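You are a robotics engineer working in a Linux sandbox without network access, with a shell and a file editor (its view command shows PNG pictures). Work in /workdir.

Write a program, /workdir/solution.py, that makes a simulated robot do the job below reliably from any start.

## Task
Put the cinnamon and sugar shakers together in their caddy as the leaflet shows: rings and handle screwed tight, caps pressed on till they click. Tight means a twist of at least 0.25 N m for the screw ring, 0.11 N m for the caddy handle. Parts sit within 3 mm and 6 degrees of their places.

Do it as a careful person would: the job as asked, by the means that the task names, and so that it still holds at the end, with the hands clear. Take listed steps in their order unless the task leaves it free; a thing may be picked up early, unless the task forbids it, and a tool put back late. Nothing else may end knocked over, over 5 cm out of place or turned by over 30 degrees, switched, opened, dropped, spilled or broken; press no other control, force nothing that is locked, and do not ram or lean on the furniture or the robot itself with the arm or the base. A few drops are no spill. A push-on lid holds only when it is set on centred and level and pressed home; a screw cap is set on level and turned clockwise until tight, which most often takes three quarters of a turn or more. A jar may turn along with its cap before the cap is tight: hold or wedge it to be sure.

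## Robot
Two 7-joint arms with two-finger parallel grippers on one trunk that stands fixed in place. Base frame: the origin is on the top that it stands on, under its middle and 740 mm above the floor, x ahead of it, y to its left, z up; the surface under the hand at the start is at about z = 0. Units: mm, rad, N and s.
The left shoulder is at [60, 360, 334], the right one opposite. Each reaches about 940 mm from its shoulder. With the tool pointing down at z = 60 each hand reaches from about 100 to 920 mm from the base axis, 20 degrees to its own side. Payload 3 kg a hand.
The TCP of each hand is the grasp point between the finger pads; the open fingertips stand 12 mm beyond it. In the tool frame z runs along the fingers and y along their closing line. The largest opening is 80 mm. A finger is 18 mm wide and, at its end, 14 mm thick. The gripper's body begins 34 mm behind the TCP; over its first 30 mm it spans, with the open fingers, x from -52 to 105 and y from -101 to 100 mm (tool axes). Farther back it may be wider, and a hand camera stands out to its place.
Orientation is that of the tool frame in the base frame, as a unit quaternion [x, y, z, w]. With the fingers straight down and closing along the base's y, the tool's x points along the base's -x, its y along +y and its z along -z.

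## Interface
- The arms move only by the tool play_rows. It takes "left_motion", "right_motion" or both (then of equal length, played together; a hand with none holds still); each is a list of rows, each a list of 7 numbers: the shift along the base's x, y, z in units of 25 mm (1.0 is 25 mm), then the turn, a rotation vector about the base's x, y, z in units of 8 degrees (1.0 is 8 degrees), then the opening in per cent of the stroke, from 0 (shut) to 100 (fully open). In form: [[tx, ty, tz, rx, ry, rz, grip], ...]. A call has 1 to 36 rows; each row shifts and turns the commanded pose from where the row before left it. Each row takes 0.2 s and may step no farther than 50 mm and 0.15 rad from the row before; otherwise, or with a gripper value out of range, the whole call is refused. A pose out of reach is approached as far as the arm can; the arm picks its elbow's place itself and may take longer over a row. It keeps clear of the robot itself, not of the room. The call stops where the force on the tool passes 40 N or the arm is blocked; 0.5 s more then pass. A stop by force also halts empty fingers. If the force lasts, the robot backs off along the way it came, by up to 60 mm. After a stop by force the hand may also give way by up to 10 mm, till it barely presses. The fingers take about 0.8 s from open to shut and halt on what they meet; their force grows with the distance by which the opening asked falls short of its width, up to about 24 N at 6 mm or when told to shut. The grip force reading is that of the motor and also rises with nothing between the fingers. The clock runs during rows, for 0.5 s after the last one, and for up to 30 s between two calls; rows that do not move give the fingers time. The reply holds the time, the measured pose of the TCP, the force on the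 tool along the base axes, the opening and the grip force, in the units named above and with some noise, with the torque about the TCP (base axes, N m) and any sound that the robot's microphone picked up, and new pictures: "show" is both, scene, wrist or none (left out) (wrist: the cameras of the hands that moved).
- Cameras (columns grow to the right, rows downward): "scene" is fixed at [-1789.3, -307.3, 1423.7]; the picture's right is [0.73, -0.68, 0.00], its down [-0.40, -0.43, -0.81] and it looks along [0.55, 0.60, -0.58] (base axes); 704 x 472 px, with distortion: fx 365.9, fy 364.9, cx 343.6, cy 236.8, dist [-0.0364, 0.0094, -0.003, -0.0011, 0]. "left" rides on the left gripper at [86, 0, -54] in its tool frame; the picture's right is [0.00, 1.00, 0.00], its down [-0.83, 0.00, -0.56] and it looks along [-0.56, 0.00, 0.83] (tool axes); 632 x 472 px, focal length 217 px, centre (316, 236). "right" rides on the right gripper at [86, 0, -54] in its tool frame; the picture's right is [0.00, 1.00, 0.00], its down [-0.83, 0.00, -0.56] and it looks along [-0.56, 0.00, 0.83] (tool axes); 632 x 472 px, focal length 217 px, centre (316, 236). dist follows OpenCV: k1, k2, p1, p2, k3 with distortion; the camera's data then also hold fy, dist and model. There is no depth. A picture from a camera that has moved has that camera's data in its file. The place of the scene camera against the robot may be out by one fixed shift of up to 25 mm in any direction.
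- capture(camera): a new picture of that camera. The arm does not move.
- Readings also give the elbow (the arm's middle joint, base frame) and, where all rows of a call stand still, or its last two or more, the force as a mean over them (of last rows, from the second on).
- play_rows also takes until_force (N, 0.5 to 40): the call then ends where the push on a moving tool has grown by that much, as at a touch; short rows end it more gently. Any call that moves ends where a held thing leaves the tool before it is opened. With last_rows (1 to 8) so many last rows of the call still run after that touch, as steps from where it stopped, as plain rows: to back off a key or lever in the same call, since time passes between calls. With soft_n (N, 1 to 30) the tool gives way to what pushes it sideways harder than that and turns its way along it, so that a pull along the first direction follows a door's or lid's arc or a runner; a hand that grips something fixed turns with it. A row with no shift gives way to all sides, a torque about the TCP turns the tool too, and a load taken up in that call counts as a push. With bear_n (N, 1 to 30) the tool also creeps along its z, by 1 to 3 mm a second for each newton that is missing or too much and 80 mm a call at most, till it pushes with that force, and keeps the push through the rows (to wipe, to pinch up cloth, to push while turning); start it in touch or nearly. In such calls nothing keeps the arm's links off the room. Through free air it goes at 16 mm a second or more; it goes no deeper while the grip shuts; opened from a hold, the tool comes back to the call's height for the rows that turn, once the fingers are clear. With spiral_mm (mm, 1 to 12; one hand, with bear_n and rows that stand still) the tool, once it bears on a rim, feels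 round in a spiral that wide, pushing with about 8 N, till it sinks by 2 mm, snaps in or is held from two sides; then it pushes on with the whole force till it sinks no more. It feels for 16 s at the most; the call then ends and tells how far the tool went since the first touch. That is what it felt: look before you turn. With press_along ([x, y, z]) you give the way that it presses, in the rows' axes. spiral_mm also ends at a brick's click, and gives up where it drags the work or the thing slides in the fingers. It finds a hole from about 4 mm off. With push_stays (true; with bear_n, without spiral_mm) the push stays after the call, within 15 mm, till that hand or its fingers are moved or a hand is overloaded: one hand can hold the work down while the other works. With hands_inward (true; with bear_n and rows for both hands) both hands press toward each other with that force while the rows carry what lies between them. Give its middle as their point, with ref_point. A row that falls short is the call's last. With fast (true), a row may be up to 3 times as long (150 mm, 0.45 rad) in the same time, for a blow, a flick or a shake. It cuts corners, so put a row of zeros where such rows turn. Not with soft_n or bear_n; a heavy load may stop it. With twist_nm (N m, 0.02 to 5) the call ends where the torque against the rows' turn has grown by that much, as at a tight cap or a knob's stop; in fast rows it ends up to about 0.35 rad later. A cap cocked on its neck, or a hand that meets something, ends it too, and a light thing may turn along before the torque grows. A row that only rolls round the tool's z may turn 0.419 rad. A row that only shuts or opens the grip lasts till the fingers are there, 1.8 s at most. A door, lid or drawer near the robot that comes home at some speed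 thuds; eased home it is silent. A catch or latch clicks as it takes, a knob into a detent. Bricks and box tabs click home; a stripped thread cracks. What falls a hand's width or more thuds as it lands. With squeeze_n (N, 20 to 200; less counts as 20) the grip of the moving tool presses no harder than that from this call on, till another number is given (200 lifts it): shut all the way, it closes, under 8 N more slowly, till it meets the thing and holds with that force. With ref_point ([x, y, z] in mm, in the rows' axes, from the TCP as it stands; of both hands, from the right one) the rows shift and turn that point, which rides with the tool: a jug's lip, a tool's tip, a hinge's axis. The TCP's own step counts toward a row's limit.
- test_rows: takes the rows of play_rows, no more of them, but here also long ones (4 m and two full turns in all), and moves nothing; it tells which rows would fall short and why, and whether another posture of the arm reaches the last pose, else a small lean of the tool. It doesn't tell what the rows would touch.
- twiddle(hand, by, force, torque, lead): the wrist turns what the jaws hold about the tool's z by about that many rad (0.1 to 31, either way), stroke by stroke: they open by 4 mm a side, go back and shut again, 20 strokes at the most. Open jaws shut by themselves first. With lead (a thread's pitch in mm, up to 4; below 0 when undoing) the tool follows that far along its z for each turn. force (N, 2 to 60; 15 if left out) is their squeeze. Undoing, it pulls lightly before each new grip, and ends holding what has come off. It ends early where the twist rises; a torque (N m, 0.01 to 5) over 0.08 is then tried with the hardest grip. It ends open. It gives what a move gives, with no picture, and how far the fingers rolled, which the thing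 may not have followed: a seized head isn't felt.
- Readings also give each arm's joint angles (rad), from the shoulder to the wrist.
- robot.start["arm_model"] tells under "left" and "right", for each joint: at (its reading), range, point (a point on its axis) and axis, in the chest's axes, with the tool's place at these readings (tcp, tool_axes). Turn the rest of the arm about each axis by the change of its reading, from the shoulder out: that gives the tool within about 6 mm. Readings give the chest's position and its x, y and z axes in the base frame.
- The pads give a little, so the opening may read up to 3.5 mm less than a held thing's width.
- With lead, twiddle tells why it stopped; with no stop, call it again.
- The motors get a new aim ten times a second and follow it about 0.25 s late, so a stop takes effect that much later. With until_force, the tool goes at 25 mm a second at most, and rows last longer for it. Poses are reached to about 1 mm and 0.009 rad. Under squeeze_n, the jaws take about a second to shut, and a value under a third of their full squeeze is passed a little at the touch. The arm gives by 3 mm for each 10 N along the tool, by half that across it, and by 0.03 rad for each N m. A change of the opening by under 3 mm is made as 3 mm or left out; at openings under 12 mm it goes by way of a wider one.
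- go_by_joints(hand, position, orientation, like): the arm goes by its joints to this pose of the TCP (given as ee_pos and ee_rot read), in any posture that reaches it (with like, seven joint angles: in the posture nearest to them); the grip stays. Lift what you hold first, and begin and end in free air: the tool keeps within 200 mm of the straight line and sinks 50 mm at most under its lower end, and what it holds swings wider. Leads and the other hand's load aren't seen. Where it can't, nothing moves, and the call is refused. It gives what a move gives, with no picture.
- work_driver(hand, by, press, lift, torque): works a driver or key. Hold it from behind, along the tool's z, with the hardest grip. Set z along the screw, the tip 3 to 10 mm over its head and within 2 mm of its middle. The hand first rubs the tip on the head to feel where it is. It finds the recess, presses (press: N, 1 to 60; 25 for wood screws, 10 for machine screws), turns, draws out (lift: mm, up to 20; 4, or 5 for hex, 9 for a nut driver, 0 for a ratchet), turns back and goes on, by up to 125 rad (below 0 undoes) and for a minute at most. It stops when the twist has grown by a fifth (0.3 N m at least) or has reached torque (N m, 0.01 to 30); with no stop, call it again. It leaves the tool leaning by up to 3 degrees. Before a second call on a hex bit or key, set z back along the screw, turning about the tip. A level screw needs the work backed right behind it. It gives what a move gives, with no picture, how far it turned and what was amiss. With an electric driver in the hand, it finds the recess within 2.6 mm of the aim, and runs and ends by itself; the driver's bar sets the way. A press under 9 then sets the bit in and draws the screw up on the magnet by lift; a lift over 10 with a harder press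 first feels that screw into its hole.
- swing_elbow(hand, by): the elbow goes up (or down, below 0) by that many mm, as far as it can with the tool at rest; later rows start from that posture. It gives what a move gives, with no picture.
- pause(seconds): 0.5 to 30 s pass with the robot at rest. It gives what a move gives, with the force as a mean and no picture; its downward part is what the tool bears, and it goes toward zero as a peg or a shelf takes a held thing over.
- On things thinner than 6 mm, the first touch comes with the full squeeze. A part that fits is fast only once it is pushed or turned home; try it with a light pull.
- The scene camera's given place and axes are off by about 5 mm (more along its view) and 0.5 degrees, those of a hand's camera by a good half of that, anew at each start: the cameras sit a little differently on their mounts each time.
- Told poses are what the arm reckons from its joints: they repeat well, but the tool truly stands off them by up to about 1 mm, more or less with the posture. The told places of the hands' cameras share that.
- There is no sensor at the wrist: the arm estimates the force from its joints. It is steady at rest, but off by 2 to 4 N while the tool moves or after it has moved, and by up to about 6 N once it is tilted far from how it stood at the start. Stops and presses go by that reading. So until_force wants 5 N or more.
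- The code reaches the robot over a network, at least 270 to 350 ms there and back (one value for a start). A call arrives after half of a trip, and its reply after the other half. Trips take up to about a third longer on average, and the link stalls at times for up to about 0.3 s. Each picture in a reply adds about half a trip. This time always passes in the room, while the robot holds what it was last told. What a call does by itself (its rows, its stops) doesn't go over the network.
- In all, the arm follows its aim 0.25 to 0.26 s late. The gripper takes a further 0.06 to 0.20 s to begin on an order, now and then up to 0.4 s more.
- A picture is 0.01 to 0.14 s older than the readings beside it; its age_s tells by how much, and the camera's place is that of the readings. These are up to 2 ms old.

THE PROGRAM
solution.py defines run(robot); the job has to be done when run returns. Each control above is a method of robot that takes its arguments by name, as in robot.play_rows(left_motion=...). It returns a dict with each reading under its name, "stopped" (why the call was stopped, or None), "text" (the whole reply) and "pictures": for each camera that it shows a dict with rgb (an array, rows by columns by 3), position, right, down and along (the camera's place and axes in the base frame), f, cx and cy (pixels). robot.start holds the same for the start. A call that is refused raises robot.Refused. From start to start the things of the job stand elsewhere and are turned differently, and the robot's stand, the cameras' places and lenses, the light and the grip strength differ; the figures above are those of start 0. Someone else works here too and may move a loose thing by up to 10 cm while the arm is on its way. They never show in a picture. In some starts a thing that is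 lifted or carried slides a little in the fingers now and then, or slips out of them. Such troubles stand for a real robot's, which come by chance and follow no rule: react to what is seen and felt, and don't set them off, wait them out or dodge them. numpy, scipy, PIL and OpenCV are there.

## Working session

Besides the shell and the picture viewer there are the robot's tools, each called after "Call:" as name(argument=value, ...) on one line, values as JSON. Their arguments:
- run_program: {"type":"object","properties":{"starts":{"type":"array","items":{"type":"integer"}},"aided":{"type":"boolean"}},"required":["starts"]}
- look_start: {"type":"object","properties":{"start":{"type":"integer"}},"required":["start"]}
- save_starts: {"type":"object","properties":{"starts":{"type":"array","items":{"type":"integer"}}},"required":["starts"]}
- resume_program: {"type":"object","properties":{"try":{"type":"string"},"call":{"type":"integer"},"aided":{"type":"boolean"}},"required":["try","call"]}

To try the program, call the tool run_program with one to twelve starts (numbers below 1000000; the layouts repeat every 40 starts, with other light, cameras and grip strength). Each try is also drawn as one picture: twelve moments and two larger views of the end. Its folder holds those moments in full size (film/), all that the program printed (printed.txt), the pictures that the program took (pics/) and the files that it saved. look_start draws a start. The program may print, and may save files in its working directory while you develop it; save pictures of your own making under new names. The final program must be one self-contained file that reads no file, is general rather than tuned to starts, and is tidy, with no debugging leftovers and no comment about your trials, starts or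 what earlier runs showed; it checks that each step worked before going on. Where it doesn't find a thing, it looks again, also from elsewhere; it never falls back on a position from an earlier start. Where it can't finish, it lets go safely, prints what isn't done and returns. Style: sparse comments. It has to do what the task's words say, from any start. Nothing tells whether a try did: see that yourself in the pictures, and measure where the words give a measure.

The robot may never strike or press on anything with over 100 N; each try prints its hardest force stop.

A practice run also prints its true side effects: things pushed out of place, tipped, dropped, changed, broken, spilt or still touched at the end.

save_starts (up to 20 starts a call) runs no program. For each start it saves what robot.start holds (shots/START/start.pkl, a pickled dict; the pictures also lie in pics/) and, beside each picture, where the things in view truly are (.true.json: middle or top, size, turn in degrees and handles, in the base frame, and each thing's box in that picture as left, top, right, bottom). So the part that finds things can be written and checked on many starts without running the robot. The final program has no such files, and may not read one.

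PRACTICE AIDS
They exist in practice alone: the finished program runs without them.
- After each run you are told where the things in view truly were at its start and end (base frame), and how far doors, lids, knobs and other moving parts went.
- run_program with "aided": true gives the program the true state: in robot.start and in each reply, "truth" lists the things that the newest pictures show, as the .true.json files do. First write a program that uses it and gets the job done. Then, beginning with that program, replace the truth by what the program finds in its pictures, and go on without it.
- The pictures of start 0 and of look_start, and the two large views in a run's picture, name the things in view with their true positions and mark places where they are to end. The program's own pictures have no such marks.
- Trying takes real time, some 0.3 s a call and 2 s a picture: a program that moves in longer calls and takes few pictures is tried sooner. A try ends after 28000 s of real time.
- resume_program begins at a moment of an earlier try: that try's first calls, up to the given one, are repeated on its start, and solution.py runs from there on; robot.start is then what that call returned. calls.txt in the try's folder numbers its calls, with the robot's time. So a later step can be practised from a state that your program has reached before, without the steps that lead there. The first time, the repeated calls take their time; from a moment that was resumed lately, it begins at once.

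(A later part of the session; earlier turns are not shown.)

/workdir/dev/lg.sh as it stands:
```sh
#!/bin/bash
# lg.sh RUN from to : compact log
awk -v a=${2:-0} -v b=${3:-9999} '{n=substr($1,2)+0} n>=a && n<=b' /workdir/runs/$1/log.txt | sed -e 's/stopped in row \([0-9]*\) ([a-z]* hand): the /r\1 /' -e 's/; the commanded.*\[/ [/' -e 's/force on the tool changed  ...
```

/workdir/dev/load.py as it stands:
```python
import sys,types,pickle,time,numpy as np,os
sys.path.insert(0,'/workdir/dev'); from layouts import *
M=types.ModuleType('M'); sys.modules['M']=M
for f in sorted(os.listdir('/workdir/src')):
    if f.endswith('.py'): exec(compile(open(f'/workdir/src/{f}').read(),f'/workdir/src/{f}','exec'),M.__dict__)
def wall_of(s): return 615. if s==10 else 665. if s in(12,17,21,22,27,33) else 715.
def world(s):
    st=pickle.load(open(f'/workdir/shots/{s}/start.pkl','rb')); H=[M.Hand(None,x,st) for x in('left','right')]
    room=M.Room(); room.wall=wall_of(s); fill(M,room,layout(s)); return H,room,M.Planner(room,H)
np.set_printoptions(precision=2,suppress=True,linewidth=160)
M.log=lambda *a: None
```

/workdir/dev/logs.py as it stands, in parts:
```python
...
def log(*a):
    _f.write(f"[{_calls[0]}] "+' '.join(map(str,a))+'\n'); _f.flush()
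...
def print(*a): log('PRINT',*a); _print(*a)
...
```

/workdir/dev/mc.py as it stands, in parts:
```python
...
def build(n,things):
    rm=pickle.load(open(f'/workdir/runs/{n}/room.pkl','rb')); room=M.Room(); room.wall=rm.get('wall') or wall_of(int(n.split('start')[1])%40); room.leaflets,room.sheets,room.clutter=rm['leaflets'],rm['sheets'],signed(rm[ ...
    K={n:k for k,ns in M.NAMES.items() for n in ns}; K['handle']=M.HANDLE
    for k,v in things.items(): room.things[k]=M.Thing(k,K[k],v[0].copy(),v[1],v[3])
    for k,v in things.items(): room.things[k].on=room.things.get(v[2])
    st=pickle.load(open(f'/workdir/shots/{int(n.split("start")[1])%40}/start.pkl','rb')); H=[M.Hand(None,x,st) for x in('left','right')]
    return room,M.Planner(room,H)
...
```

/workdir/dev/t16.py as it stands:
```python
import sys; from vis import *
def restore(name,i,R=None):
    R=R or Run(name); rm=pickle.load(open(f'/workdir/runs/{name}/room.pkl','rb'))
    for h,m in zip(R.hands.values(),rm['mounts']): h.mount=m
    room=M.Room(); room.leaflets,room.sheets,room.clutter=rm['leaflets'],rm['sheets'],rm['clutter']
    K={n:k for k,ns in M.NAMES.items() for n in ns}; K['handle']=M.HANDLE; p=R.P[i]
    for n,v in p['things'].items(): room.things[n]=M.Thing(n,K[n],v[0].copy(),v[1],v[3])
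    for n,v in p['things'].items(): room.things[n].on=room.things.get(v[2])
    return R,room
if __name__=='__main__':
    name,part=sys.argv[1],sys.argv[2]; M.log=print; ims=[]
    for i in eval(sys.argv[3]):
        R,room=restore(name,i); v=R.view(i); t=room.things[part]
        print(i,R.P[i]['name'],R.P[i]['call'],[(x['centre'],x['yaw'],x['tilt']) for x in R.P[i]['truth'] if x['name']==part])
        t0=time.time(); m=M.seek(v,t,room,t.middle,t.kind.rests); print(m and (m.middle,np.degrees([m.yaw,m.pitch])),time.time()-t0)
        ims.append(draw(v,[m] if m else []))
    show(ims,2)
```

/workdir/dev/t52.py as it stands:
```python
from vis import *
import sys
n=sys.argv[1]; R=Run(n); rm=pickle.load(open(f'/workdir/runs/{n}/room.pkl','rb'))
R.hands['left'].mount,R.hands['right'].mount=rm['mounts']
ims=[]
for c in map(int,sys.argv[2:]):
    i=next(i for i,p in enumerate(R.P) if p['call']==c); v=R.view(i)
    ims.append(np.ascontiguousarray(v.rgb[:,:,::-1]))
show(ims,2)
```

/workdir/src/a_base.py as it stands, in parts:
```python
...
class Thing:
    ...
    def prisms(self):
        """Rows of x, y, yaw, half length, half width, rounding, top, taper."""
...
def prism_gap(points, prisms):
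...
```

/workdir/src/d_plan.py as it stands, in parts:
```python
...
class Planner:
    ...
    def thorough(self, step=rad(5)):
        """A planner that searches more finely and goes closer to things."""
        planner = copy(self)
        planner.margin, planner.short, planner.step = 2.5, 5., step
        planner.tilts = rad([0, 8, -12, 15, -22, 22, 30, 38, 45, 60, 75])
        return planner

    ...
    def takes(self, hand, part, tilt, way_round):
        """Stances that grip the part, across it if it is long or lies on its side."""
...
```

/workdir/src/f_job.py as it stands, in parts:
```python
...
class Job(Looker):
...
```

Call:
run_program(starts=[257,258,261,262,263,264,265,266,267,268,269,270], aided=true)

```text
start 257: the program ran to its end; ended at 272 s after 129 calls; force stops 0; side effects: none; picture: runs/064_start257/film.png
truly, at the start (base frame, mm): shaker caddy middle [198.0, -136.0, 19.0], turned 21.0 degrees; cinnamon shaker middle [286.0, 75.0, 41.0], turned -8.0 degrees; gold sieve middle [295.0, 199.0, 12.0], turned -50.0 degrees; sugar shaker middle [347.0, 344.0, 41.0], turned -102.0 degrees; screw ring middle [360.0, -87.0, 7.0], turned 96.0 degrees; brown cap middle [365.0, -166.0, 8.0], turned 172.0 degrees; screw ring middle [21.0, 160.0, 7.0], turned 7.0 degrees; white cap middle [108.0, 194.0, 8.0], turned 81.0 degrees; leaflet middle [529.0, -56.0, 133.0], turned -93.0 degrees; candied cherry middle [323.0, -446.0, 14.0], turned 20.0 degrees; candied orange middle [324.0, -513.0, 12.0], turned -15.0 degrees
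truly, at the end (base frame, mm): shaker caddy middle [340.0, 40.0, 19.0], turned 101.0 degrees; cinnamon shaker middle [658.0, 289.0, 25.0], turned -174.0 degrees; gold sieve middle [295.0, 199.0, 12.0], turned -50.0 degrees; sugar shaker middle [347.0, 344.0, 41.0], turned -102.0 degrees; screw ring middle [360.0, -87.0, 7.0], turned 96.0 degrees; brown cap middle [365.0, -166.0, 8.0], turned 172.0 degrees; screw ring middle [21.0, 160.0, 7.0], turned 7.0 degrees; white cap middle [108.0, 194.0, 8.0], turned 81.0 degrees; leaflet middle [573.0, -730.0, 133.0], turned -90.0 degrees
Trying again with the cinnamon shaker: stopped in row 7 (right hand): the held thing left the tool; the commanded pose is now the measured one
Not finished: the cinnamon shaker could not be brought to its place

start 258: the program ran to its end; ended at 1063 s after 463 calls; force stops 0; side effects: none; picture: runs/064_start258/film.png
truly, at the start (base frame, mm): shaker caddy middle [306.0, 86.0, 19.0], turned -118.0 degrees; cinnamon shaker middle [310.0, -140.0, 41.0], turned -86.0 degrees; gold sieve middle [237.0, -56.0, 12.0], turned -32.0 degrees; sugar shaker middle [225.0, 396.0, 41.0], turned 165.0 degrees; silver sieve middle [100.0, -166.0, 12.0], turned -93.0 degrees; screw ring middle [180.0, 73.0, 7.0], turned -52.0 degrees; screw ring middle [148.0, 199.0, 7.0], turned 115.0 degrees; white cap middle [339.0, 431.0, 8.0], turned -105.0 degrees; caddy handle middle [344.0, 298.0, 77.0], turned 127.0 degrees; leaflet middle [539.0, 163.0, 133.0], turned -96.0 degrees; handle holder middle [344.0, 298.0, 15.0], turned -53.0 degrees; candied cherry middle [373.0, -396.0, 14.0], turned 20.0 degrees
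truly, at the end (base frame, mm): shaker caddy middle [418.0, -162.0, 19.0], turned -93.0 degrees; sugar shaker middle [415.0, -205.0, 49.0], turned -87.0 degrees; screw ring middle [415.0, -205.0, 86.0], turned 174.0 degrees; brown cap middle [422.0, -119.0, 103.0], turned -42.0 degrees; screw ring middle [421.0, -119.0, 86.0], turned 169.0 degrees; white cap middle [416.0, -205.0, 103.0], turned 170.0 degrees; leaflet middle [623.0, -680.0, 133.0], turned -90.0 degrees
The shakers stand assembled in their caddy.

start 261: the program ran to its end; ended at 1215 s after 510 calls; force stops 0; side effects: none; picture: runs/064_start261/film.png
truly, at the start (base frame, mm): shaker caddy middle [321.0, 175.0, 19.0], turned -154.0 degrees; cinnamon shaker middle [256.0, 25.0, 41.0], turned -124.0 degrees; gold sieve middle [232.0, -113.0, 12.0], turned -105.0 degrees; sugar shaker middle [73.0, 108.0, 41.0], turned -129.0 degrees; screw ring middle [322.0, -131.0, 7.0], turned -8.0 degrees; brown cap middle [172.0, -23.0, 8.0], turned 38.0 degrees; white cap middle [457.0, 297.0, 8.0], turned -100.0 degrees; caddy handle middle [225.0, 331.0, 77.0], turned 66.0 degrees; leaflet middle [554.0, -33.0, 133.0], turned -88.0 degrees
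truly, at the end (base frame, mm): shaker caddy middle [361.0, 60.0, 19.0], turned -78.0 degrees; cinnamon shaker middle [352.0, 103.0, 49.0], turned 60.0 degrees; sugar shaker middle [370.0, 16.0, 49.0], turned 11.0 degrees; screw ring middle [370.0, 16.0, 86.0], turned -1.0 degrees; brown cap middle [352.0, 103.0, 103.0], turned -127.0 degrees; screw ring middle [352.0, 103.0, 86.0], turned 116.0 degrees; white cap middle [371.0, 16.0, 103.0], turned -104.0 degrees; caddy handle middle [361.0, 60.0, 98.0], turned 35.0 degrees; leaflet middle [573.0, -730.0, 133.0], turned -90.0 degrees
The shakers stand assembled in their caddy.

start 262: the program ran to its end; ended at 1059 s after 487 calls; force stops 0; side effects: none; picture: runs/064_start262/film.png
truly, at the start (base frame, mm): shaker caddy middle [153.0, -39.0, 19.0], turned 52.0 degrees; cinnamon shaker middle [305.0, -422.0, 41.0], turned -65.0 degrees; gold sieve middle [152.0, 120.0, 12.0], turned 92.0 degrees; sugar shaker middle [343.0, 95.0, 41.0], turned 53.0 degrees; silver sieve middle [164.0, -212.0, 12.0], turned 175.0 degrees; brown cap middle [278.0, -144.0, 8.0], turned -73.0 degrees; screw ring middle [233.0, 129.0, 7.0], turned -63.0 degrees; white cap middle [361.0, 12.0, 8.0], turned -69.0 degrees; caddy handle middle [261.0, 224.0, 77.0], turned 94.0 degrees; leaflet middle [532.0, -74.0, 133.0], turned -93.0 degrees; candied cherry middle [323.0, -545.0, 14.0], turned 20.0 degrees; candied orange middle [324.0, -613.0, 12.0], turned -15.0 degrees; fruit dish middle [267.0, -580.0, 6.0], turned -90.0 degrees; candied orange middle [211.0, -547.0, 12.0], turned 18.0 degrees
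truly, at the end (base frame, mm): shaker caddy middle [281.0, -99.0, 19.0], turned 62.0 degrees; cinnamon shaker middle [261.0, -137.0, 49.0], turned 178.0 degrees; sugar shaker middle [302.0, -59.0, 49.0], turned -143.0 degrees; screw ring middle [261.0, -137.0, 86.0], turned -117.0 degrees; brown cap middle [260.0, -137.0, 103.0], turned -72.0 degrees; screw ring middle [302.0, -59.0, 86.0], turned -85.0 degrees; white cap middle [301.0, -59.0, 103.0], turned -76.0 degrees; caddy handle middle [281.0, -99.0, 98.0], turned 141.0 degrees; leaflet middle [573.0, -830.0, 133.0], turned -90.0 degrees
Trying again with the silver sieve: it slipped out of the fingers
The shakers stand assembled in their caddy.

start 263: the program ran to its end; ended at 1155 s after 514 calls; force stops 0; side effects: none; picture: runs/064_start263/film.png
truly, at the start (base frame, mm): shaker caddy middle [210.0, -57.0, 19.0], turned -146.0 degrees; cinnamon shaker middle [334.0, -412.0, 41.0], turned -84.0 degrees; gold sieve middle [144.0, -183.0, 12.0], turned -31.0 degrees; sugar shaker middle [431.0, -79.0, 41.0], turned 19.0 degrees; silver sieve middle [327.0, -197.0, 12.0], turned 142.0 degrees; screw ring middle [336.0, -322.0, 7.0], turned 53.0 degrees; brown cap middle [401.0, -399.0, 8.0], turned -89.0 degrees; screw ring middle [359.0, 60.0, 7.0], turned -79.0 degrees; white cap middle [173.0, 113.0, 8.0], turned 176.0 degrees; caddy handle middle [362.0, 142.0, 77.0], turned 86.0 degrees; candied cherry middle [373.0, -595.0, 14.0], turned 20.0 degrees; candied cherry middle [317.0, -598.0, 14.0], turned -1.0 degrees; candied orange middle [374.0, -663.0, 12.0], turned -15.0 degrees; leaflet middle [596.0, -163.0, 133.0], turned -88.0 degrees; fruit dish middle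 [317.0, -630.0, 6.0], turned -90.0 degrees; candied orange middle [261.0, -597.0, 12.0], turned 18.0 degrees
truly, at the end (base frame, mm): shaker caddy middle [283.0, -95.0, 19.0], turned -137.0 degrees; cinnamon shaker middle [315.0, -65.0, 49.0], turned 142.0 degrees; sugar shaker middle [251.0, -127.0, 49.0], turned 162.0 degrees; screw ring middle [315.0, -65.0, 86.0], turned 42.0 degrees; brown cap middle [314.0, -65.0, 103.0], turned -46.0 degrees; screw ring middle [251.0, -127.0, 86.0], turned -119.0 degrees; white cap middle [251.0, -127.0, 103.0], turned 162.0 degrees; caddy handle middle [283.0, -95.0, 98.0], turned 45.0 degrees; leaflet middle [623.0, -880.0, 133.0], turned -90.0 degrees; candied orange middle [374.0, -663.0, 12.0], turned -15.0 degrees; candied pumpkin strip middle [319.0, -662.0, 11.0], turned 9.0 degrees; candied cherry middle [373.0, -595.0, 14.0], turned 20.0 degrees
Trying again with the cinnamon shaker: it finds no seat on the caddy
The shakers stand assembled in their caddy.

start 264: the program ran to its end; ended at 1075 s after 479 calls; force stops 0; side effects: none; picture: runs/064_start264/film.png
truly, at the start (base frame, mm): shaker caddy middle [330.0, 45.0, 19.0], turned -173.0 degrees; cinnamon shaker middle [249.0, -191.0, 41.0], turned 174.0 degrees; gold sieve middle [210.0, 212.0, 12.0], turned 127.0 degrees; sugar shaker middle [289.0, 163.0, 41.0], turned 8.0 degrees; silver sieve middle [189.0, -21.0, 12.0], turned 43.0 degrees; brown cap middle [336.0, -217.0, 8.0], turned 45.0 degrees; screw ring middle [336.0, -65.0, 7.0], turned 60.0 degrees; white cap middle [489.0, 207.0, 8.0], turned -2.0 degrees; caddy handle middle [302.0, 259.0, 77.0], turned 103.0 degrees; leaflet middle [590.0,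 -52.0, 133.0], turned -96.0 degrees; handle holder middle [302.0, 259.0, 15.0], turned -77.0 degrees
truly, at the end (base frame, mm): shaker caddy middle [400.0, 39.0, 19.0], turned 96.0 degrees; cinnamon shaker middle [405.0, -6.0, 49.0], turned 13.0 degrees; sugar shaker middle [395.0, 84.0, 49.0], turned 166.0 degrees; silver sieve middle [395.0, 83.0, 95.0], turned -107.0 degrees; screw ring middle [405.0, -6.0, 86.0], turned -99.0 degrees; brown cap middle [405.0, -6.0, 103.0], turned 60.0 degrees; screw ring middle [395.0, 84.0, 86.0], turned 75.0 degrees; white cap middle [395.0, 83.0, 103.0], turned -7.0 degrees; caddy handle middle [400.0, 39.0, 98.0], turned 142.0 degrees; leaflet middle [623.0, -780.0, 133.0], turned -90.0 degrees
Trying again with the first ring: it slipped out of the fingers
Trying again with the second ring: it slipped out of the fingers
The shakers stand assembled in their caddy.

start 265: the program ran to its end; ended at 1143 s after 525 calls; force stops 0; side effects: none; picture: runs/064_start265/film.png
truly, at the start (base frame, mm): shaker caddy middle [298.0, 10.0, 19.0], turned -100.0 degrees; gold sieve middle [131.0, 5.0, 12.0], turned 39.0 degrees; silver sieve middle [93.0, -131.0, 12.0], turned -108.0 degrees; screw ring middle [419.0, 18.0, 7.0], turned 31.0 degrees; brown cap middle [184.0, 198.0, 8.0], turned 82.0 degrees; screw ring middle [401.0, 168.0, 7.0], turned -22.0 degrees; white cap middle [366.0, 290.0, 8.0], turned 23.0 degrees; caddy handle middle [287.0, 298.0, 77.0], turned 54.0 degrees; leaflet middle [581.0, 29.0, 133.0], turned -90.0 degrees; handle holder middle [287.0, 298.0, 15.0], turned -126.0 degrees
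truly, at the end (base frame, mm): shaker caddy middle [297.0, 12.0, 19.0], turned -101.0 degrees; cinnamon shaker middle [306.0, 55.0, 49.0], turned 11.0 degrees; sugar shaker middle [288.0, -32.0, 49.0], turned -10.0 degrees; screw ring middle [288.0, -32.0, 86.0], turned 61.0 degrees; brown cap middle [307.0, 55.0, 103.0], turned 145.0 degrees; screw ring middle [306.0, 55.0, 86.0], turned -26.0 degrees; white cap middle [287.0, -32.0, 103.0], turned 10.0 degrees; caddy handle middle [297.0, 12.0, 98.0], turned 83.0 degrees; leaflet middle [623.0, -730.0, 133.0], turned -90.0 degrees
Trying again with the sugar shaker: it slipped out of the fingers
Trying again with the brown cap: the jaws missed the brown cap and stand 0 mm apart
Trying again with the white cap: it slipped out of the fingers
The shakers stand assembled in their caddy.

start 266: the program ran to its end; ended at 1058 s after 470 calls; force stops 0; side effects: none; picture: runs/064_start266/film.png
truly, at the start (base frame, mm): shaker caddy middle [86.0, 143.0, 19.0], turned 103.0 degrees; cinnamon shaker middle [260.0, 122.0, 41.0], turned -108.0 degrees; gold sieve middle [438.0, 510.0, 12.0], turned 30.0 degrees; sugar shaker middle [399.0, 589.0, 41.0], turned -177.0 degrees; silver sieve middle [285.0, 230.0, 12.0], turned 143.0 degrees; screw ring middle [270.0, 424.0, 7.0], turned -20.0 degrees; brown cap middle [316.0, -12.0, 8.0], turned 85.0 degrees; screw ring middle [438.0, 320.0, 7.0], turned 172.0 degrees; white cap middle [288.0, 325.0, 8.0], turned 144.0 degrees; caddy handle middle [324.0, 622.0, 77.0], turned 108.0 degrees; leaflet middle [599.0, 289.0, 133.0], turned -90.0 degrees; handle holder middle [324.0, 622.0, 15.0], turned -72.0 degrees; candied cherry middle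 [373.0, -195.0, 14.0], turned 20.0 degrees; candied orange middle [374.0, -263.0, 12.0], turned -15.0 degrees; fruit dish middle [317.0, -230.0, 6.0], turned -90.0 degrees
truly, at the end (base frame, mm): shaker caddy middle [400.0, -38.0, 19.0], turned 76.0 degrees; cinnamon shaker middle [389.0, -82.0, 49.0], turned 44.0 degrees; sugar shaker middle [411.0, 5.0, 49.0], turned -77.0 degrees; screw ring middle [389.0, -82.0, 86.0], turned -91.0 degrees; brown cap middle [389.0, -82.0, 103.0], turned 83.0 degrees; screw ring middle [411.0, 5.0, 86.0], turned 127.0 degrees; white cap middle [411.0, 5.0, 103.0], turned 86.0 degrees; caddy handle middle [400.0, -38.0, 98.0], turned 19.0 degrees; candied orange middle [319.0, -764.0, 12.0], turned 21.0 degrees; paper crown middle [302.0, -875.0, 20.0], turned -90.0 degrees; fruit dish middle [317.0, -730.0, 6.0], turned -90.0 degrees; handle holder middle [324.0, 622.0, 15.0], turned -72.0 degrees
Trying again with the first ring: it slipped out of the fingers
The shakers stand assembled in their caddy.

start 267: the program ran to its end; ended at 1180 s after 501 calls; force stops 0; side effects: none; picture: runs/064_start267/film.png
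truly, at the start (base frame, mm): shaker caddy middle [165.0, 62.0, 19.0], turned 0.0 degrees; cinnamon shaker middle [343.0, -133.0, 41.0], turned -20.0 degrees; gold sieve middle [356.0, 323.0, 12.0], turned 9.0 degrees; sugar shaker middle [154.0, 172.0, 41.0], turned -171.0 degrees; silver sieve middle [202.0, -170.0, 12.0], turned -69.0 degrees; screw ring middle [330.0, 45.0, 7.0], turned 43.0 degrees; brown cap middle [74.0, -79.0, 8.0], turned 166.0 degrees; screw ring middle [330.0, 236.0, 7.0], turned -26.0 degrees; white cap middle [351.0, 148.0, 8.0], turned 94.0 degrees; leaflet middle [529.0, 161.0, 133.0], turned -89.0 degrees; handle holder middle [231.0, 243.0, 15.0], turned -109.0 degrees
truly, at the end (base frame, mm): shaker caddy middle [399.0, -221.0, 19.0], turned 21.0 degrees; cinnamon shaker middle [358.0, -238.0, 49.0], turned 142.0 degrees; sugar shaker middle [440.0, -206.0, 49.0], turned 32.0 degrees; silver sieve middle [441.0, -206.0, 95.0], turned 130.0 degrees; screw ring middle [358.0, -238.0, 86.0], turned 24.0 degrees; brown cap middle [358.0, -238.0, 103.0], turned 162.0 degrees; screw ring middle [440.0, -206.0, 86.0], turned -90.0 degrees; leaflet middle [573.0, -730.0, 133.0], turned -90.0 degrees
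The shakers stand assembled in their caddy.

start 268: the program ran to its end; ended at 1045 s after 496 calls; force stops 0; side effects: none; picture: runs/064_start268/film.png
truly, at the start (base frame, mm): shaker caddy middle [272.0, -112.0, 19.0], turned -90.0 degrees; cinnamon shaker middle [423.0, -287.0, 41.0], turned 124.0 degrees; gold sieve middle [292.0, -284.0, 12.0], turned 130.0 degrees; sugar shaker middle [469.0, 217.0, 41.0], turned 122.0 degrees; silver sieve middle [144.0, -205.0, 12.0], turned 51.0 degrees; screw ring middle [446.0, -424.0, 7.0], turned 59.0 degrees; brown cap middle [351.0, -191.0, 8.0], turned -176.0 degrees; screw ring middle [333.0, 119.0, 7.0], turned 38.0 degrees; white cap middle [113.0, 50.0, 8.0], turned -21.0 degrees; caddy handle middle [183.0, 202.0, 77.0], turned 66.0 degrees; leaflet middle [589.0, -116.0, 133.0], turned -85.0 degrees; candied cherry middle [373.0, -596.0, 14.0], turned 20.0 degrees; candied cherry middle [317.0, -599.0, 14.0], turned -1.0 degrees; candied orange middle [374.0, -663.0, 12.0], turned -15.0 degrees; fruit dish middle [317.0, -630.0, 6.0], turned -90.0 degrees; candied pumpkin strip middle [319.0, -662.0, 11.0], turned 9.0 degrees
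truly, at the end (base frame, mm): shaker caddy middle [340.0, -20.0, 19.0], turned -41.0 degrees; cinnamon shaker middle [306.0, 9.0, 49.0], turned -49.0 degrees; sugar shaker middle [372.0, -49.0, 49.0], turned -89.0 degrees; silver sieve middle [373.0, -48.0, 95.0], turned 169.0 degrees; screw ring middle [306.0, 9.0, 86.0], turned 121.0 degrees; brown cap middle [306.0, 10.0, 103.0], turned -169.0 degrees; screw ring middle [372.0, -49.0, 86.0], turned 21.0 degrees; white cap middle [373.0, -48.0, 103.0], turned 1.0 degrees; caddy handle middle [340.0, -20.0, 98.0], turned 68.0 degrees; leaflet middle [623.0, -880.0, 133.0], turned -90.0 degrees; candied orange middle [374.0, -663.0, 12.0], turned -15.0 degrees; candied pumpkin strip middle [319.0, -662.0, 11.0], turned 9.0 degrees; candied cherry middle [373.0, -596.0, 14.0], turned 20.0 degrees
The shakers stand assembled in their caddy.

start 269: the program ran to its end; ended at 330 s after 155 calls; force stops 0; side effects: none; picture: runs/064_start269/film.png
truly, at the start (base frame, mm): shaker caddy middle [336.0, -14.0, 19.0], turned 3.0 degrees; cinnamon shaker middle [382.0, -394.0, 41.0], turned -94.0 degrees; gold sieve middle [295.0, -231.0, 12.0], turned -179.0 degrees; sugar shaker middle [292.0, 101.0, 41.0], turned 26.0 degrees; silver sieve middle [314.0, -313.0, 12.0], turned 144.0 degrees; screw ring middle [275.0, -110.0, 7.0], turned 90.0 degrees; brown cap middle [263.0, -464.0, 8.0], turned 61.0 degrees; caddy handle middle [421.0, 147.0, 77.0], turned 98.0 degrees; leaflet middle [618.0, -93.0, 133.0], turned -91.0 degrees; candied cherry middle [373.0, -595.0, 14.0], turned 20.0 degrees; candied cherry middle [317.0, -598.0, 14.0], turned -1.0 degrees; candied orange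 middle [374.0, -663.0, 12.0], turned -15.0 degrees; fruit dish middle [317.0, -630.0, 6.0], turned -90.0 degrees; candied orange middle [261.0, -597.0, 12.0], turned 18.0 degrees; candied pumpkin strip middle [319.0, -662.0, 11.0], turned 9.0 degrees; handle holder middle [421.0, 147.0, 15.0], turned -82.0 degrees
truly, at the end (base frame, mm): shaker caddy middle [383.0, -120.0, 19.0], turned -101.0 degrees; cinnamon shaker middle [391.0, -77.0, 49.0], turned -47.0 degrees; gold sieve middle [391.0, -77.0, 96.0], turned 178.0 degrees; sugar shaker middle [376.0, -163.0, 49.0], turned 15.0 degrees; silver sieve middle [375.0, -163.0, 96.0], turned -176.0 degrees; screw ring middle [275.0, -110.0, 7.0], turned 90.0 degrees; brown cap middle [263.0, -464.0, 8.0], turned 61.0 degrees; screw ring middle [107.0, -9.0, 7.0], turned 77.0 degrees; caddy handle middle [421.0, 147.0, 77.0], turned 98.0 degrees; leaflet middle [623.0, -880.0, 133.0], turned -90.0 degrees; candied orange middle [374.0, -663.0, 12.0], turned -15.0 degrees; candied pumpkin strip middle [319.0, -662.0, 11.0], turned 9.0 degrees; candied cherry middle [373.0, -595.0, 14.0], turned 20.0 degrees
Trying again with the first ring: the first ring could not be brought to its place
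Trying again with the first ring: the first ring could not be brought to its place
Trying again with the first ring: the first ring could not be brought to its place
Trying again with the first ring: the first ring could not be brought to its place
Trying again with the first ring: the first ring could not be brought to its place
Not finished: the first ring could not be brought to its place

start 270: the program ran to its end; ended at 1093 s after 482 calls; force stops 0; side effects: none; picture: runs/064_start270/film.png
truly, at the start (base frame, mm): shaker caddy middle [191.0, -6.0, 19.0], turned -141.0 degrees; cinnamon shaker middle [405.0, -319.0, 41.0], turned -8.0 degrees; gold sieve middle [198.0, 198.0, 12.0], turned 9.0 degrees; sugar shaker middle [73.0, 135.0, 41.0], turned -79.0 degrees; silver sieve middle [418.0, -30.0, 12.0], turned 111.0 degrees; screw ring middle [302.0, -152.0, 7.0], turned -129.0 degrees; brown cap middle [426.0, -119.0, 8.0], turned -101.0 degrees; screw ring middle [341.0, -4.0, 7.0], turned 91.0 degrees; white cap middle [288.0, 120.0, 8.0], turned 124.0 degrees; caddy handle middle [419.0, 235.0, 77.0], turned 74.0 degrees; leaflet middle [596.0, -77.0, 133.0], turned -93.0 degrees; handle holder middle [419.0, 235.0, 15.0], turned -106.0 degrees; candied cherry middle [373.0, -496.0, 14.0], turned 20.0 degrees; candied cherry middle [317.0, -499.0, 14.0], turned -1.0 degrees
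truly, at the end (base frame, mm): shaker caddy middle [319.0, 2.0, 19.0], turned -148.0 degrees; cinnamon shaker middle [357.0, 26.0, 49.0], turned 160.0 degrees; gold sieve middle [357.0, 26.0, 95.0], turned 121.0 degrees; sugar shaker middle [282.0, -21.0, 49.0], turned 25.0 degrees; silver sieve middle [282.0, -22.0, 95.0], turned -84.0 degrees; screw ring middle [357.0, 26.0, 86.0], turned -146.0 degrees; brown cap middle [357.0, 26.0, 103.0], turned -98.0 degrees; screw ring middle [282.0, -21.0, 86.0], turned -1.0 degrees; white cap middle [282.0, -22.0, 103.0], turned 108.0 degrees; caddy handle middle [319.0, 2.0, 98.0], turned 65.0 degrees; leaflet middle [623.0, -780.0, 133.0], turned -90.0 degrees
The shakers stand assembled in their caddy.
```

```bash
cd /workdir; dev/lg.sh 064_start257 40 999 150 | grep -v " seek \|pinpoint? " | head -n 50; echo ==========; dev/lg.sh 064_start269 0 999 150 | grep -v " seek \|pinpoint\| touch \| true \|GRASP" | head -n 70
```

```text
[41] TAKE_STANCE left:[320. 60. 200.] y37 t0 
[56] found [207.05 375.39 0. ] 0.82
[56] found [ 20.75 160.36 0. ] 0.79
[56] found [ 364.4 -165.73 0. ] 0.76
[56] found [ 197.48 -134.9 0. ] 0.75
[56] found [359.26 -86.1 0. ] 0.75
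[56] found [198.69 26.17 0. ] 0.73
[56] found [294.46 198.87 0. ] 0.72
[56] found [108.19 193.6 0. ] 0.72
[56] found [346.77 343.99 0. ] 0.67
[56] found [286.53 75.14 0. ] 0.58
[56] label 1 0.37 1.15
[56] label 1 0.36 1.18
[56] label -1 0.32 -0.01
[56] label -1 0.37 -0.02
[56] label -1 0.43 0.04
[56] label -1 0.24 0.04
[56] label -1 0.43 -0.01
[56] label -1 0.25 -0.03
[56] labels 2.6543351731672358
[56] mounts [array([-0.74, -2.85, -3.59, -0.16, 0.42, -0.12]), array([ 0.1 , -0.76, 7.16, -0.04, -0.08, -0.11])] leaflets [[572.81, -61.17, -0.05], [6
[56] BRING cinnamon shaker 
[56] TAKE_STANCE right:[286. 75. 60.] y108 t0 
[64] GRASP cinnamon shaker right:[286. 75. 60.] y108 t0
[65] pinpoint cinnamon shaker 0.7 [285.25 75.24 0. ]
[65] true cinnamon shaker [286. 75. 0.] err [-0.7 0.2 0. ] tilt 0 dyaw 0
[68] DELIVER cinnamon shaker right:[435. 255. 60.] y104 t0 cinnamon shaker 
[73] play_rows right [435.3, 255.9, 60.5] [-0.2, 0.7, 0.7] r11 touch []
[73] touch [0.19 1.34 6.5 ]
[76] FOLLOW cinnamon shaker 
[76] found [435.28 255.56 0. ] 0.7
[76] pinpoint cinnamon shaker 0.71 [435.29 255.56 0. ]
[76] true cinnamon shaker [436. 255. 0.] err [-0.7 0.6 0. ] tilt 0 dyaw 0
[76] BRING caddy caddy
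[76] TAKE_STANCE left:[ 198. -135. 24.] y-69 t0 
[84] GRASP caddy left:[ 198. -135. 24.] y-69 t0
[85] pinpoint caddy 0.77 [ 198.83 -135.13 0. ]
[85] true caddy [ 198. -136. 0.] err [0.8 0.9 0. ] tilt 0 dyaw 0
[88] DELIVER caddy left:[340. 40. 24.] y10 t0 caddy 
[93] play_rows left [340.3, 39.3, 24.2] [-1.3, 1.0, -3.1] r11 touch []
[93] touch [ 0.42 -0.68 5.9 ]
[96] pinpoint caddy 0.66 [340.74 39.09 0. ]
[96] true caddy [340. 40. 0.] err [ 0.7 -0.9 0. ] tilt 0 dyaw 0
[96] BRING cinnamon shaker cinnamon shaker
[96] TAKE_STANCE right:[435. 256. 60.] y74 t0 
[104] GRASP cinnamon shaker right:[435. 256. 60.] y74 t0
[105] pinpoint cinnamon shaker 0.69 [435.34 255.75 0. ]
[105] true cinnamon shaker [436. 255. 0.] err [-0.7 0.7 0. ] tilt 0 dyaw 0
[108] DELIVER cinnamon shaker right:[349. -5. 68.] y66 t0 cinnamon shaker 
[110] play_rows right [410.1, 179.3, 118.8] [-0.3, 0.2, -0.1] r7 held thing left the tool []
==========
[28] found [ 273.67 -110.41 0. ] 0.69
[28] found [193.61 243.45 0. ] 0.68
[28] found [ 293.7 -230.88 0. ] 0.67
[28] found [334.81 -13.14 0. ] 0.67
[28] found [ 262.63 -466.86 0. ] 0.64
[28] found [ 313.61 -314.43 0. ] 0.61
[28] found [105.02 -9.59 0. ] 0.54
[28] found [ 381.88 -395.55 0. ] 0.51
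[28] found [290.59 98.51 0. ] 0.46
[28] found [420.45 143.4 0. ] 0.45
[28] wall 719.0
[28] leaflets [np.float32(0.7491231), np.float32(0.25061876)]
[28] TAKE_STANCE right:[320. -60. 200.] y-37 t0 
[40] TAKE_STANCE left:[320. -46. 200.] y29 t0 
[55] found [ 273.86 -110.84 0. ] 0.82
[55] found [ 262.38 -465.73 0. ] 0.76
[55] found [193.26 246.57 0. ] 0.71
[55] found [335.08 -14.2 0. ] 0.71
[55] found [ 294.25 -231.72 0. ] 0.7
[55] found [105.86 -10.48 0. ] 0.68
[55] found [ 313.59 -314. 0. ] 0.65
[55] found [ 381.91 -395.7 0. ] 0.61
[55] found [420.37 146.97 -0. ] 0.57
[55] found [290.49 100.99 0. ] 0.44
[55] label 1 0.4 1.4
[55] label 1 0.4 1.47
[55] label 1 0.28 1.05
[55] label 1 0.32 1.2
[55] label 1 0.29 0.96
[55] label -1 0.22 -0.03
[55] labels 1.9203228902175844
[55] mounts [array([ 2.26, 1.33, 2.71, 0.34, 0.16, -0.02]), array([-2.13, -0.43, 1.59, -0.1 , 0.2 , 0.29])] leaflets [[661.0, -96.0, 0.0], [669.0, -88
[55] BRING caddy caddy
[55] TAKE_STANCE right:[336. -14. 24.] y93 t0 
[67] DELIVER caddy right:[ 380. -120. 24.] y-10 t0 caddy 
[75] BRING cinnamon shaker cinnamon shaker
[75] TAKE_STANCE right:[ 382. -396. 60.] y84 t0 
[84] DELIVER cinnamon shaker right:[389. -76. 68.] y131 t0 cinnamon shaker 
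[87] load cinnamon shaker 0.64 [0.54 0.42]
[93] BRING sugar shaker sugar shaker
[93] TAKE_STANCE left:[291. 101. 60.] y-123 t0 
[105] DELIVER sugar shaker left:[ 373. -165. 68.] y-134 t0 sugar shaker 
[108] load sugar shaker 0.44 [ 0.54 -0.02]
[114] BRING gold sieve gold sieve
[114] TAKE_STANCE left:[ 294. -232. 22.] y-278 t0 
[114] TAKE_STANCE left:[ 294. -232. 23.] y7 t15 
[123] DELIVER gold sieve left:[391. -75. 107.] y7 t15 gold sieve 
[126] load gold sieve 0.72 [ 0.05 -2. ]
[132] BRING silver sieve silver sieve
[132] TAKE_STANCE left:[ 314. -314. 23.] y-249 t15 
[141] DELIVER silver sieve left:[ 375. -164. 107.] y-209 t15 silver sieve 
[144] load silver sieve 0.6 [0.05 0.47]
[150] BRING first ring first ring
[150] CLEAR_FOR first ring first ring 
[150] BRING first ring 
[150] CLEAR_FOR first ring first ring 
[150] DRAG_OUT first ring
[150] PRINT Trying again with the first ring: the first ring could not be brought to its place
[150] RECOVER
[152] CLEAR_FOR first ring first ring 
[152] BRING first ring 
[152] CLEAR_FOR first ring first ring 
[152] DRAG_OUT first ring
[152] PRINT Trying again with the first ring: the first ring could not be brought to its place
[152] RECOVER
[152] CLEAR_FOR first ring first ring 
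[152] BRING first ring 
[152] CLEAR_FOR first ring first ring 
[152] DRAG_OUT first ring
[152] PRINT Trying again with the first ring: the first ring could not be brought to its place
```

View /workdir/runs/064_start257/film.png

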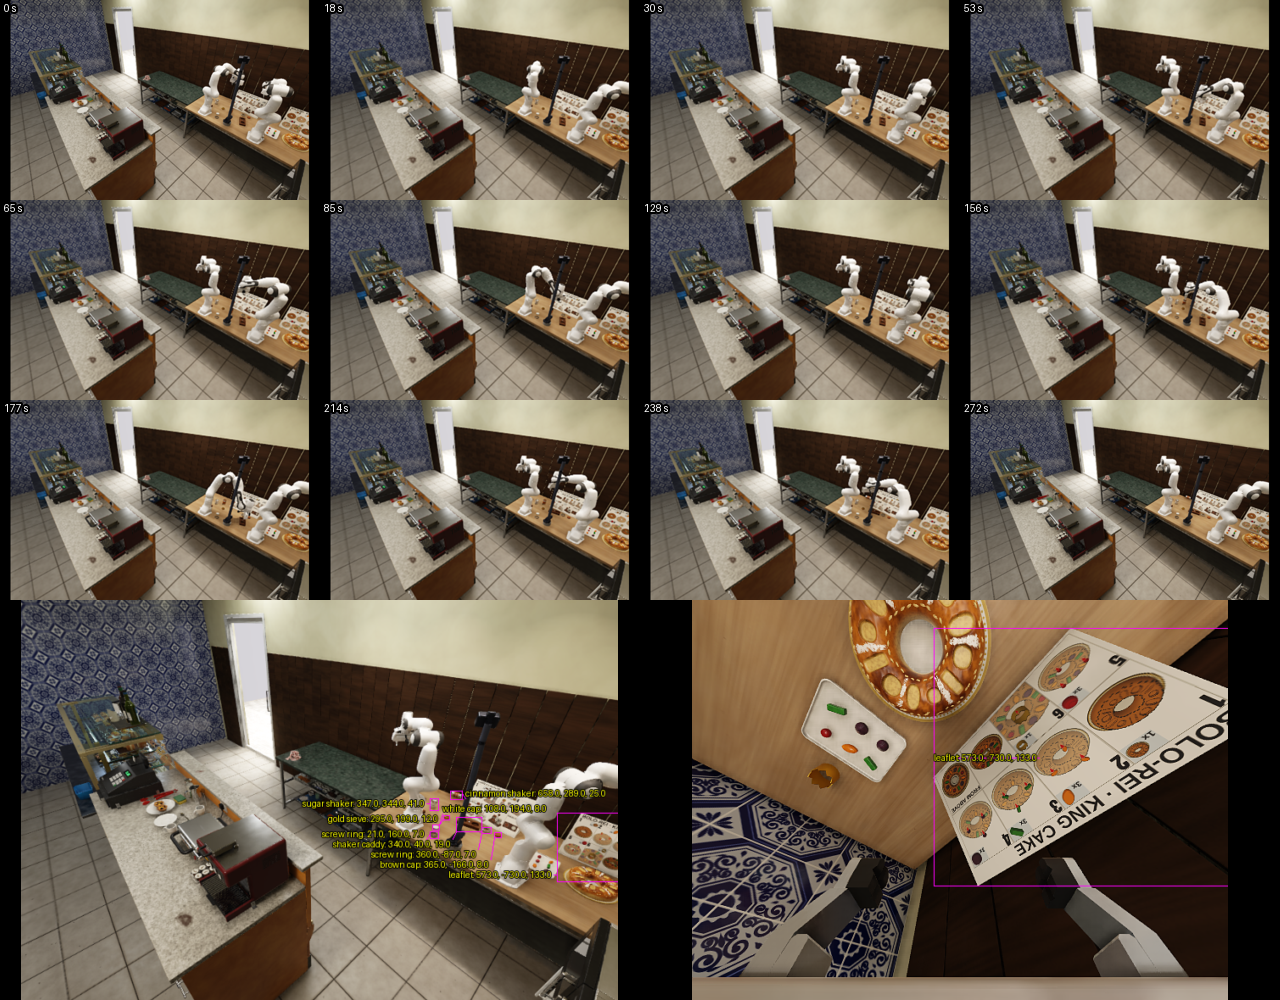

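```bash
cd /workdir && dev/lg.sh 064_start257 110 999 150 | grep -v " seek \|pinpoint? " | head -n 30; grep wall runs/064_start257/log.txt; cd dev; cat > t59.py <<'E'
from mc import *
n='064_start269'
L=pickle.load(open(f'/workdir/runs/{n}/log.pkl','rb'))
room,P=build(n,L[-1]['things']); t=room.things['first ring']
print({k:v.pos.round() for k,v in room.things.items()})
J=M.Job.__new__(M.Job); J.planner=P
for pl in (P,P.thorough()):
    print([(h.side[0],round(np.degrees(tl)),len(pl.takes(h,t,tl,1))) for h in P.hands for tl in pl.tilts])
im=np.zeros((*room.SHAPE,3),np.uint8)+200; im[room.clutter<0]=(0,0,255); 
im[M.prism_gap(room.CHART+M.UP,[r for x in room.things.values() for r in x.prisms()])<0]//=2
im[M.prism_gap(room.CHART+M.UP,room.fixed)<0]=(90,40,0)
cv2.imwrite('/workdir/pics/a.png',im[::-1,::-1])
E
python3 t59.py;  python3 - <<'E'
import pickle
for n in ('064_start257','064_start269'): print([(p['call'],p['name']) for p in pickle.load(open(f'/workdir/runs/{n}/log.pkl','rb'))][-30:])
E
```

```text
[110] play_rows right [410.1, 179.3, 118.8] [-0.3, 0.2, -0.1] r7 held thing left the tool []
[110] PRINT Trying again with the cinnamon shaker: r7 held thing left the tool; the commanded pose is now the measured one
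[110] RECOVER
[110] PUT_BACK 
[113] OVERLOOK [435.4 255.75 41. ]
[113] TAKE_STANCE right:[435. 256. 205.] y44 t0 
[118] FOLLOW cinnamon shaker [435.4 255.75 41. ] 
[118] OVERLOOK [565.4 255.75 41. ]
[118] TAKE_STANCE left:[565. 256. 205.] y-27 t0 
[126] FOLLOW cinnamon shaker [565.4 255.75 41. ] 
[126] CLEAR_FOR cinnamon shaker cinnamon shaker 
[126] DRAG_OUT cinnamon shaker
[126] PRINT Not finished: the cinnamon shaker could not be brought to its place
[126] RECOVER
[129] cpu 78.830053469 MB 273
[29] wall 667.0
{'second ring': array([ 274., -111.,    0.]), 'brown cap': array([ 262., -466.,    0.]), 'white cap': array([193., 246.,   0.]), 'caddy': array([ 383., -119.,    0.]), 'gold sieve': array([391., -77.,  84.]), 'first ring': array([106., -10.,   0.]), 'silver sieve': array([ 375., -163.,   84.]), 'cinnamon shaker': array([391., -77.,   8.]), 'holder': array([420., 147.,  -0.]), 'sugar shaker': array([ 375., -163.,    8.]), 'handle': array([420., 147.,   5.])}
[('l', 0, 0), ('l', 15, 0), ('l', 30, 0), ('l', 45, 0), ('r', 0, 0), ('r', 15, 0), ('r', 30, 0), ('r', 45, 0)]
[('l', 0, 0), ('l', 8, 0), ('l', -12, 0), ('l', 15, 0), ('l', -22, 0), ('l', 22, 0), ('l', 30, 0), ('l', 38, 0), ('l', 45, 0), ('l', 60, 0), ('l', 75, 0), ('r', 0, 0), ('r', 8, 0), ('r', -12, 0), ('r', 15, 0), ('r', -22, 0), ('r', 22, 0), ('r', 30, 0), ('r', 38, 0), ('r', 45, 0), ('r', 60, 0), ('r', 75, 0)]
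[(7, 'survey'), (9, 'survey'), (11, 'survey'), (13, 'survey'), (15, 'survey'), (17, 'survey'), (23, 'survey'), (25, 'survey'), (27, 'survey'), (29, 'survey'), (35, 'survey'), (37, 'survey'), (39, 'survey'), (41, 'survey'), (50, 'survey'), (52, 'survey'), (54, 'survey'), (56, 'survey'), (65, 'spot cinnamon shaker'), (76, 'spot cinnamon shaker'), (85, 'spot caddy'), (96, 'spot caddy'), (105, 'spot cinnamon shaker'), (118, 'overlook'), (126, 'overlook')]
[(10, 'survey'), (12, 'survey'), (14, 'survey'), (16, 'survey'), (22, 'survey'), (24, 'survey'), (26, 'survey'), (28, 'survey'), (34, 'survey'), (36, 'survey'), (38, 'survey'), (40, 'survey'), (49, 'survey'), (51, 'survey'), (53, 'survey'), (55, 'survey'), (64, 'spot caddy'), (75, 'spot caddy'), (81, 'spot cinnamon shaker'), (87, 'inspect cinnamon shaker'), (93, 'spot cinnamon shaker'), (102, 'spot sugar shaker'), (108, 'inspect sugar shaker'), (114, 'spot sugar shaker'), (120, 'spot gold sieve'), (126, 'inspect gold sieve'), (132, 'spot gold sieve'), (138, 'spot silver sieve'), (144, 'inspect silver sieve'), (150, 'spot silver sieve')]
```

View /workdir/pics/a.png

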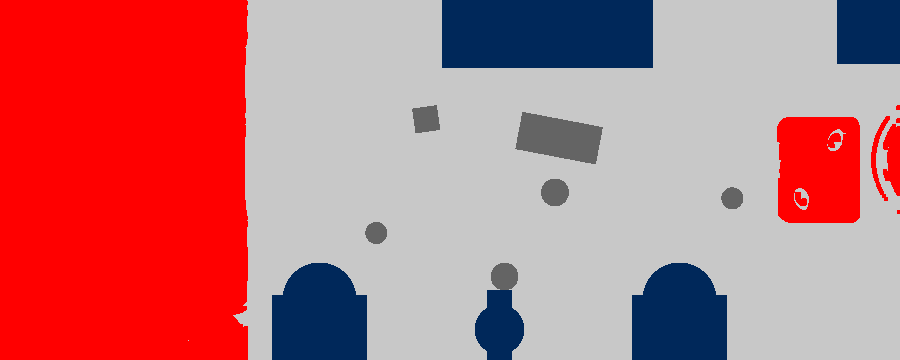

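```bash
cd /workdir/dev && cat vis.py; ls -d ../runs/*_start{29,69,109,149,189,229} 2>/dev/null; grep -h "ring" ../runs/*_start189/log.txt | grep "GRASP\|DRAG\|true" | head; python3 t52.py 064_start269 12 14 26 34 36 38
```

```text
from load import *
import cv2,glob
from types import SimpleNamespace as NS
KIND={'shaker caddy':M.CADDY,'handle holder':M.HOLDER,'caddy handle':M.HANDLE}
def kind_of(n): return KIND.get(n) or ({'shaker':M.JAR,'sieve':M.SIEVE,'ring':M.RING,'cap':M.CAP}.get(n.split()[-1]))
def true_things(truth):
    out=[]
    for t in truth:
        k=kind_of(t['name'])
        if k: out.append(M.Thing(t['name'],k,np.array([*t['centre'][:2],t['foot_top_z'][0]],float),np.radians(t['yaw']))); out[-1].tilt=t['tilt']
    return out
class Run:
    def __init__(s,name):
        s.name=name; s.P=pickle.load(open(f'/workdir/runs/{name}/log.pkl','rb')); s.hands={h:NS(side=h,mount=np.zeros(6)) for h in('left','right')}
        for p in s.P:
            if p['pic'].get('jpg') is not None: p['pic']['rgb']=cv2.imdecode(p['pic']['jpg'],1)
        s.ns=next((i for i,p in enumerate(s.P) if not(p['name'][:1].isdigit() or p['name'][:3] in('cal','sur'))),len(s.P))
        T={}
        for p in s.P[:s.ns]:
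            for t in p['truth'] or []: T.setdefault((t['name'],tuple(t['centre'])),t)
        s.truth=list(T.values())
    def view(s,i):
        p=s.P[i]; h=s.hands[p['hand']]; h.tcp,h.tool=p['pose'][:2]; h.opening=p['opening']
        v=M.View(p['pic'],h); v.rgb=p['pic']['rgb']; v.tcp,v.tool=h.tcp,h.tool; return v
    def survey(s): return [s.view(i) for i in range(s.ns)]
def draw(v,things,others=None,crop=(0,632,0,472),sc=1):
    x0,x1,y0,y1=crop
    im=np.ascontiguousarray(v.rgb[:,:,::-1]).copy(); im[v.clear==0,0]=200
    im=cv2.resize(im[y0:y1,x0:x1],None,fx=sc,fy=sc,interpolation=cv2.INTER_CUBIC)
    for t in things:
        p,n=v.trace(t,things if others is None else others)
        if len(p):
          for u in v.project(t.pos+p@t.frame.T): cv2.circle(im,tuple(np.int32((u-[x0,y0]+.5)*sc)),0 if sc<2 else 1,(0,255,0),-1)
    return im
def show(ims,cols):
    ims=list(ims)
    while len(ims)%cols: ims.append(ims[0]*0)
    cv2.imwrite('/workdir/pics/b.png',np.vstack([np.hstack(ims[i:i+cols]) for i in range(0,len(ims),cols)]))
def true_cal(R,views=None):
    V=views or R.survey(); T=true_things(R.truth); H=list(R.hands.values())
    def place(x): H[0].mount=x[:6]; H[1].mount=x[6:]
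    return M.adjust(V,T,T,place,np.zeros(12),np.tile([3,3,4,.006,.006,.006],2),(6,4,3,2,1.5,1.5))
RUNS=['023_start0','023_start1','025_start2','027_start3','027_start17','027_start5','027_start6']
../runs/046_start189
[150] DRAG_OUT first ring
[155] true first ring [107.  -9.   0.] err [-0.3 -0.4  0. ] tilt 0 dyaw 0
[162] true first ring [170.  -9.   0.] err [ 0.6 -0.2  0. ] tilt 0 dyaw 0
[170] GRASP first ring right:[171.  -9.  14.] y148 t0
[171] true first ring [170.  -9.   0.] err [0.7 0.3 0. ] tilt 0 dyaw 0
[182] true first ring [240.  30.   0.] err [0.7 0.3 0. ] tilt 0 dyaw 0
[187] GRASP first ring right:[241.  30.  14.] y140 t0
[188] true first ring [240.  30.   0.] err [0.7 0.4 0. ] tilt 0 dyaw 0
[194] true first ring [370. -41. 137.] err [0.7 0.5 0.4] tilt 0 dyaw 0
[200] true first ring [388. -77.  83.] err [0.  0.7 0. ] tilt 0 dyaw 0
```

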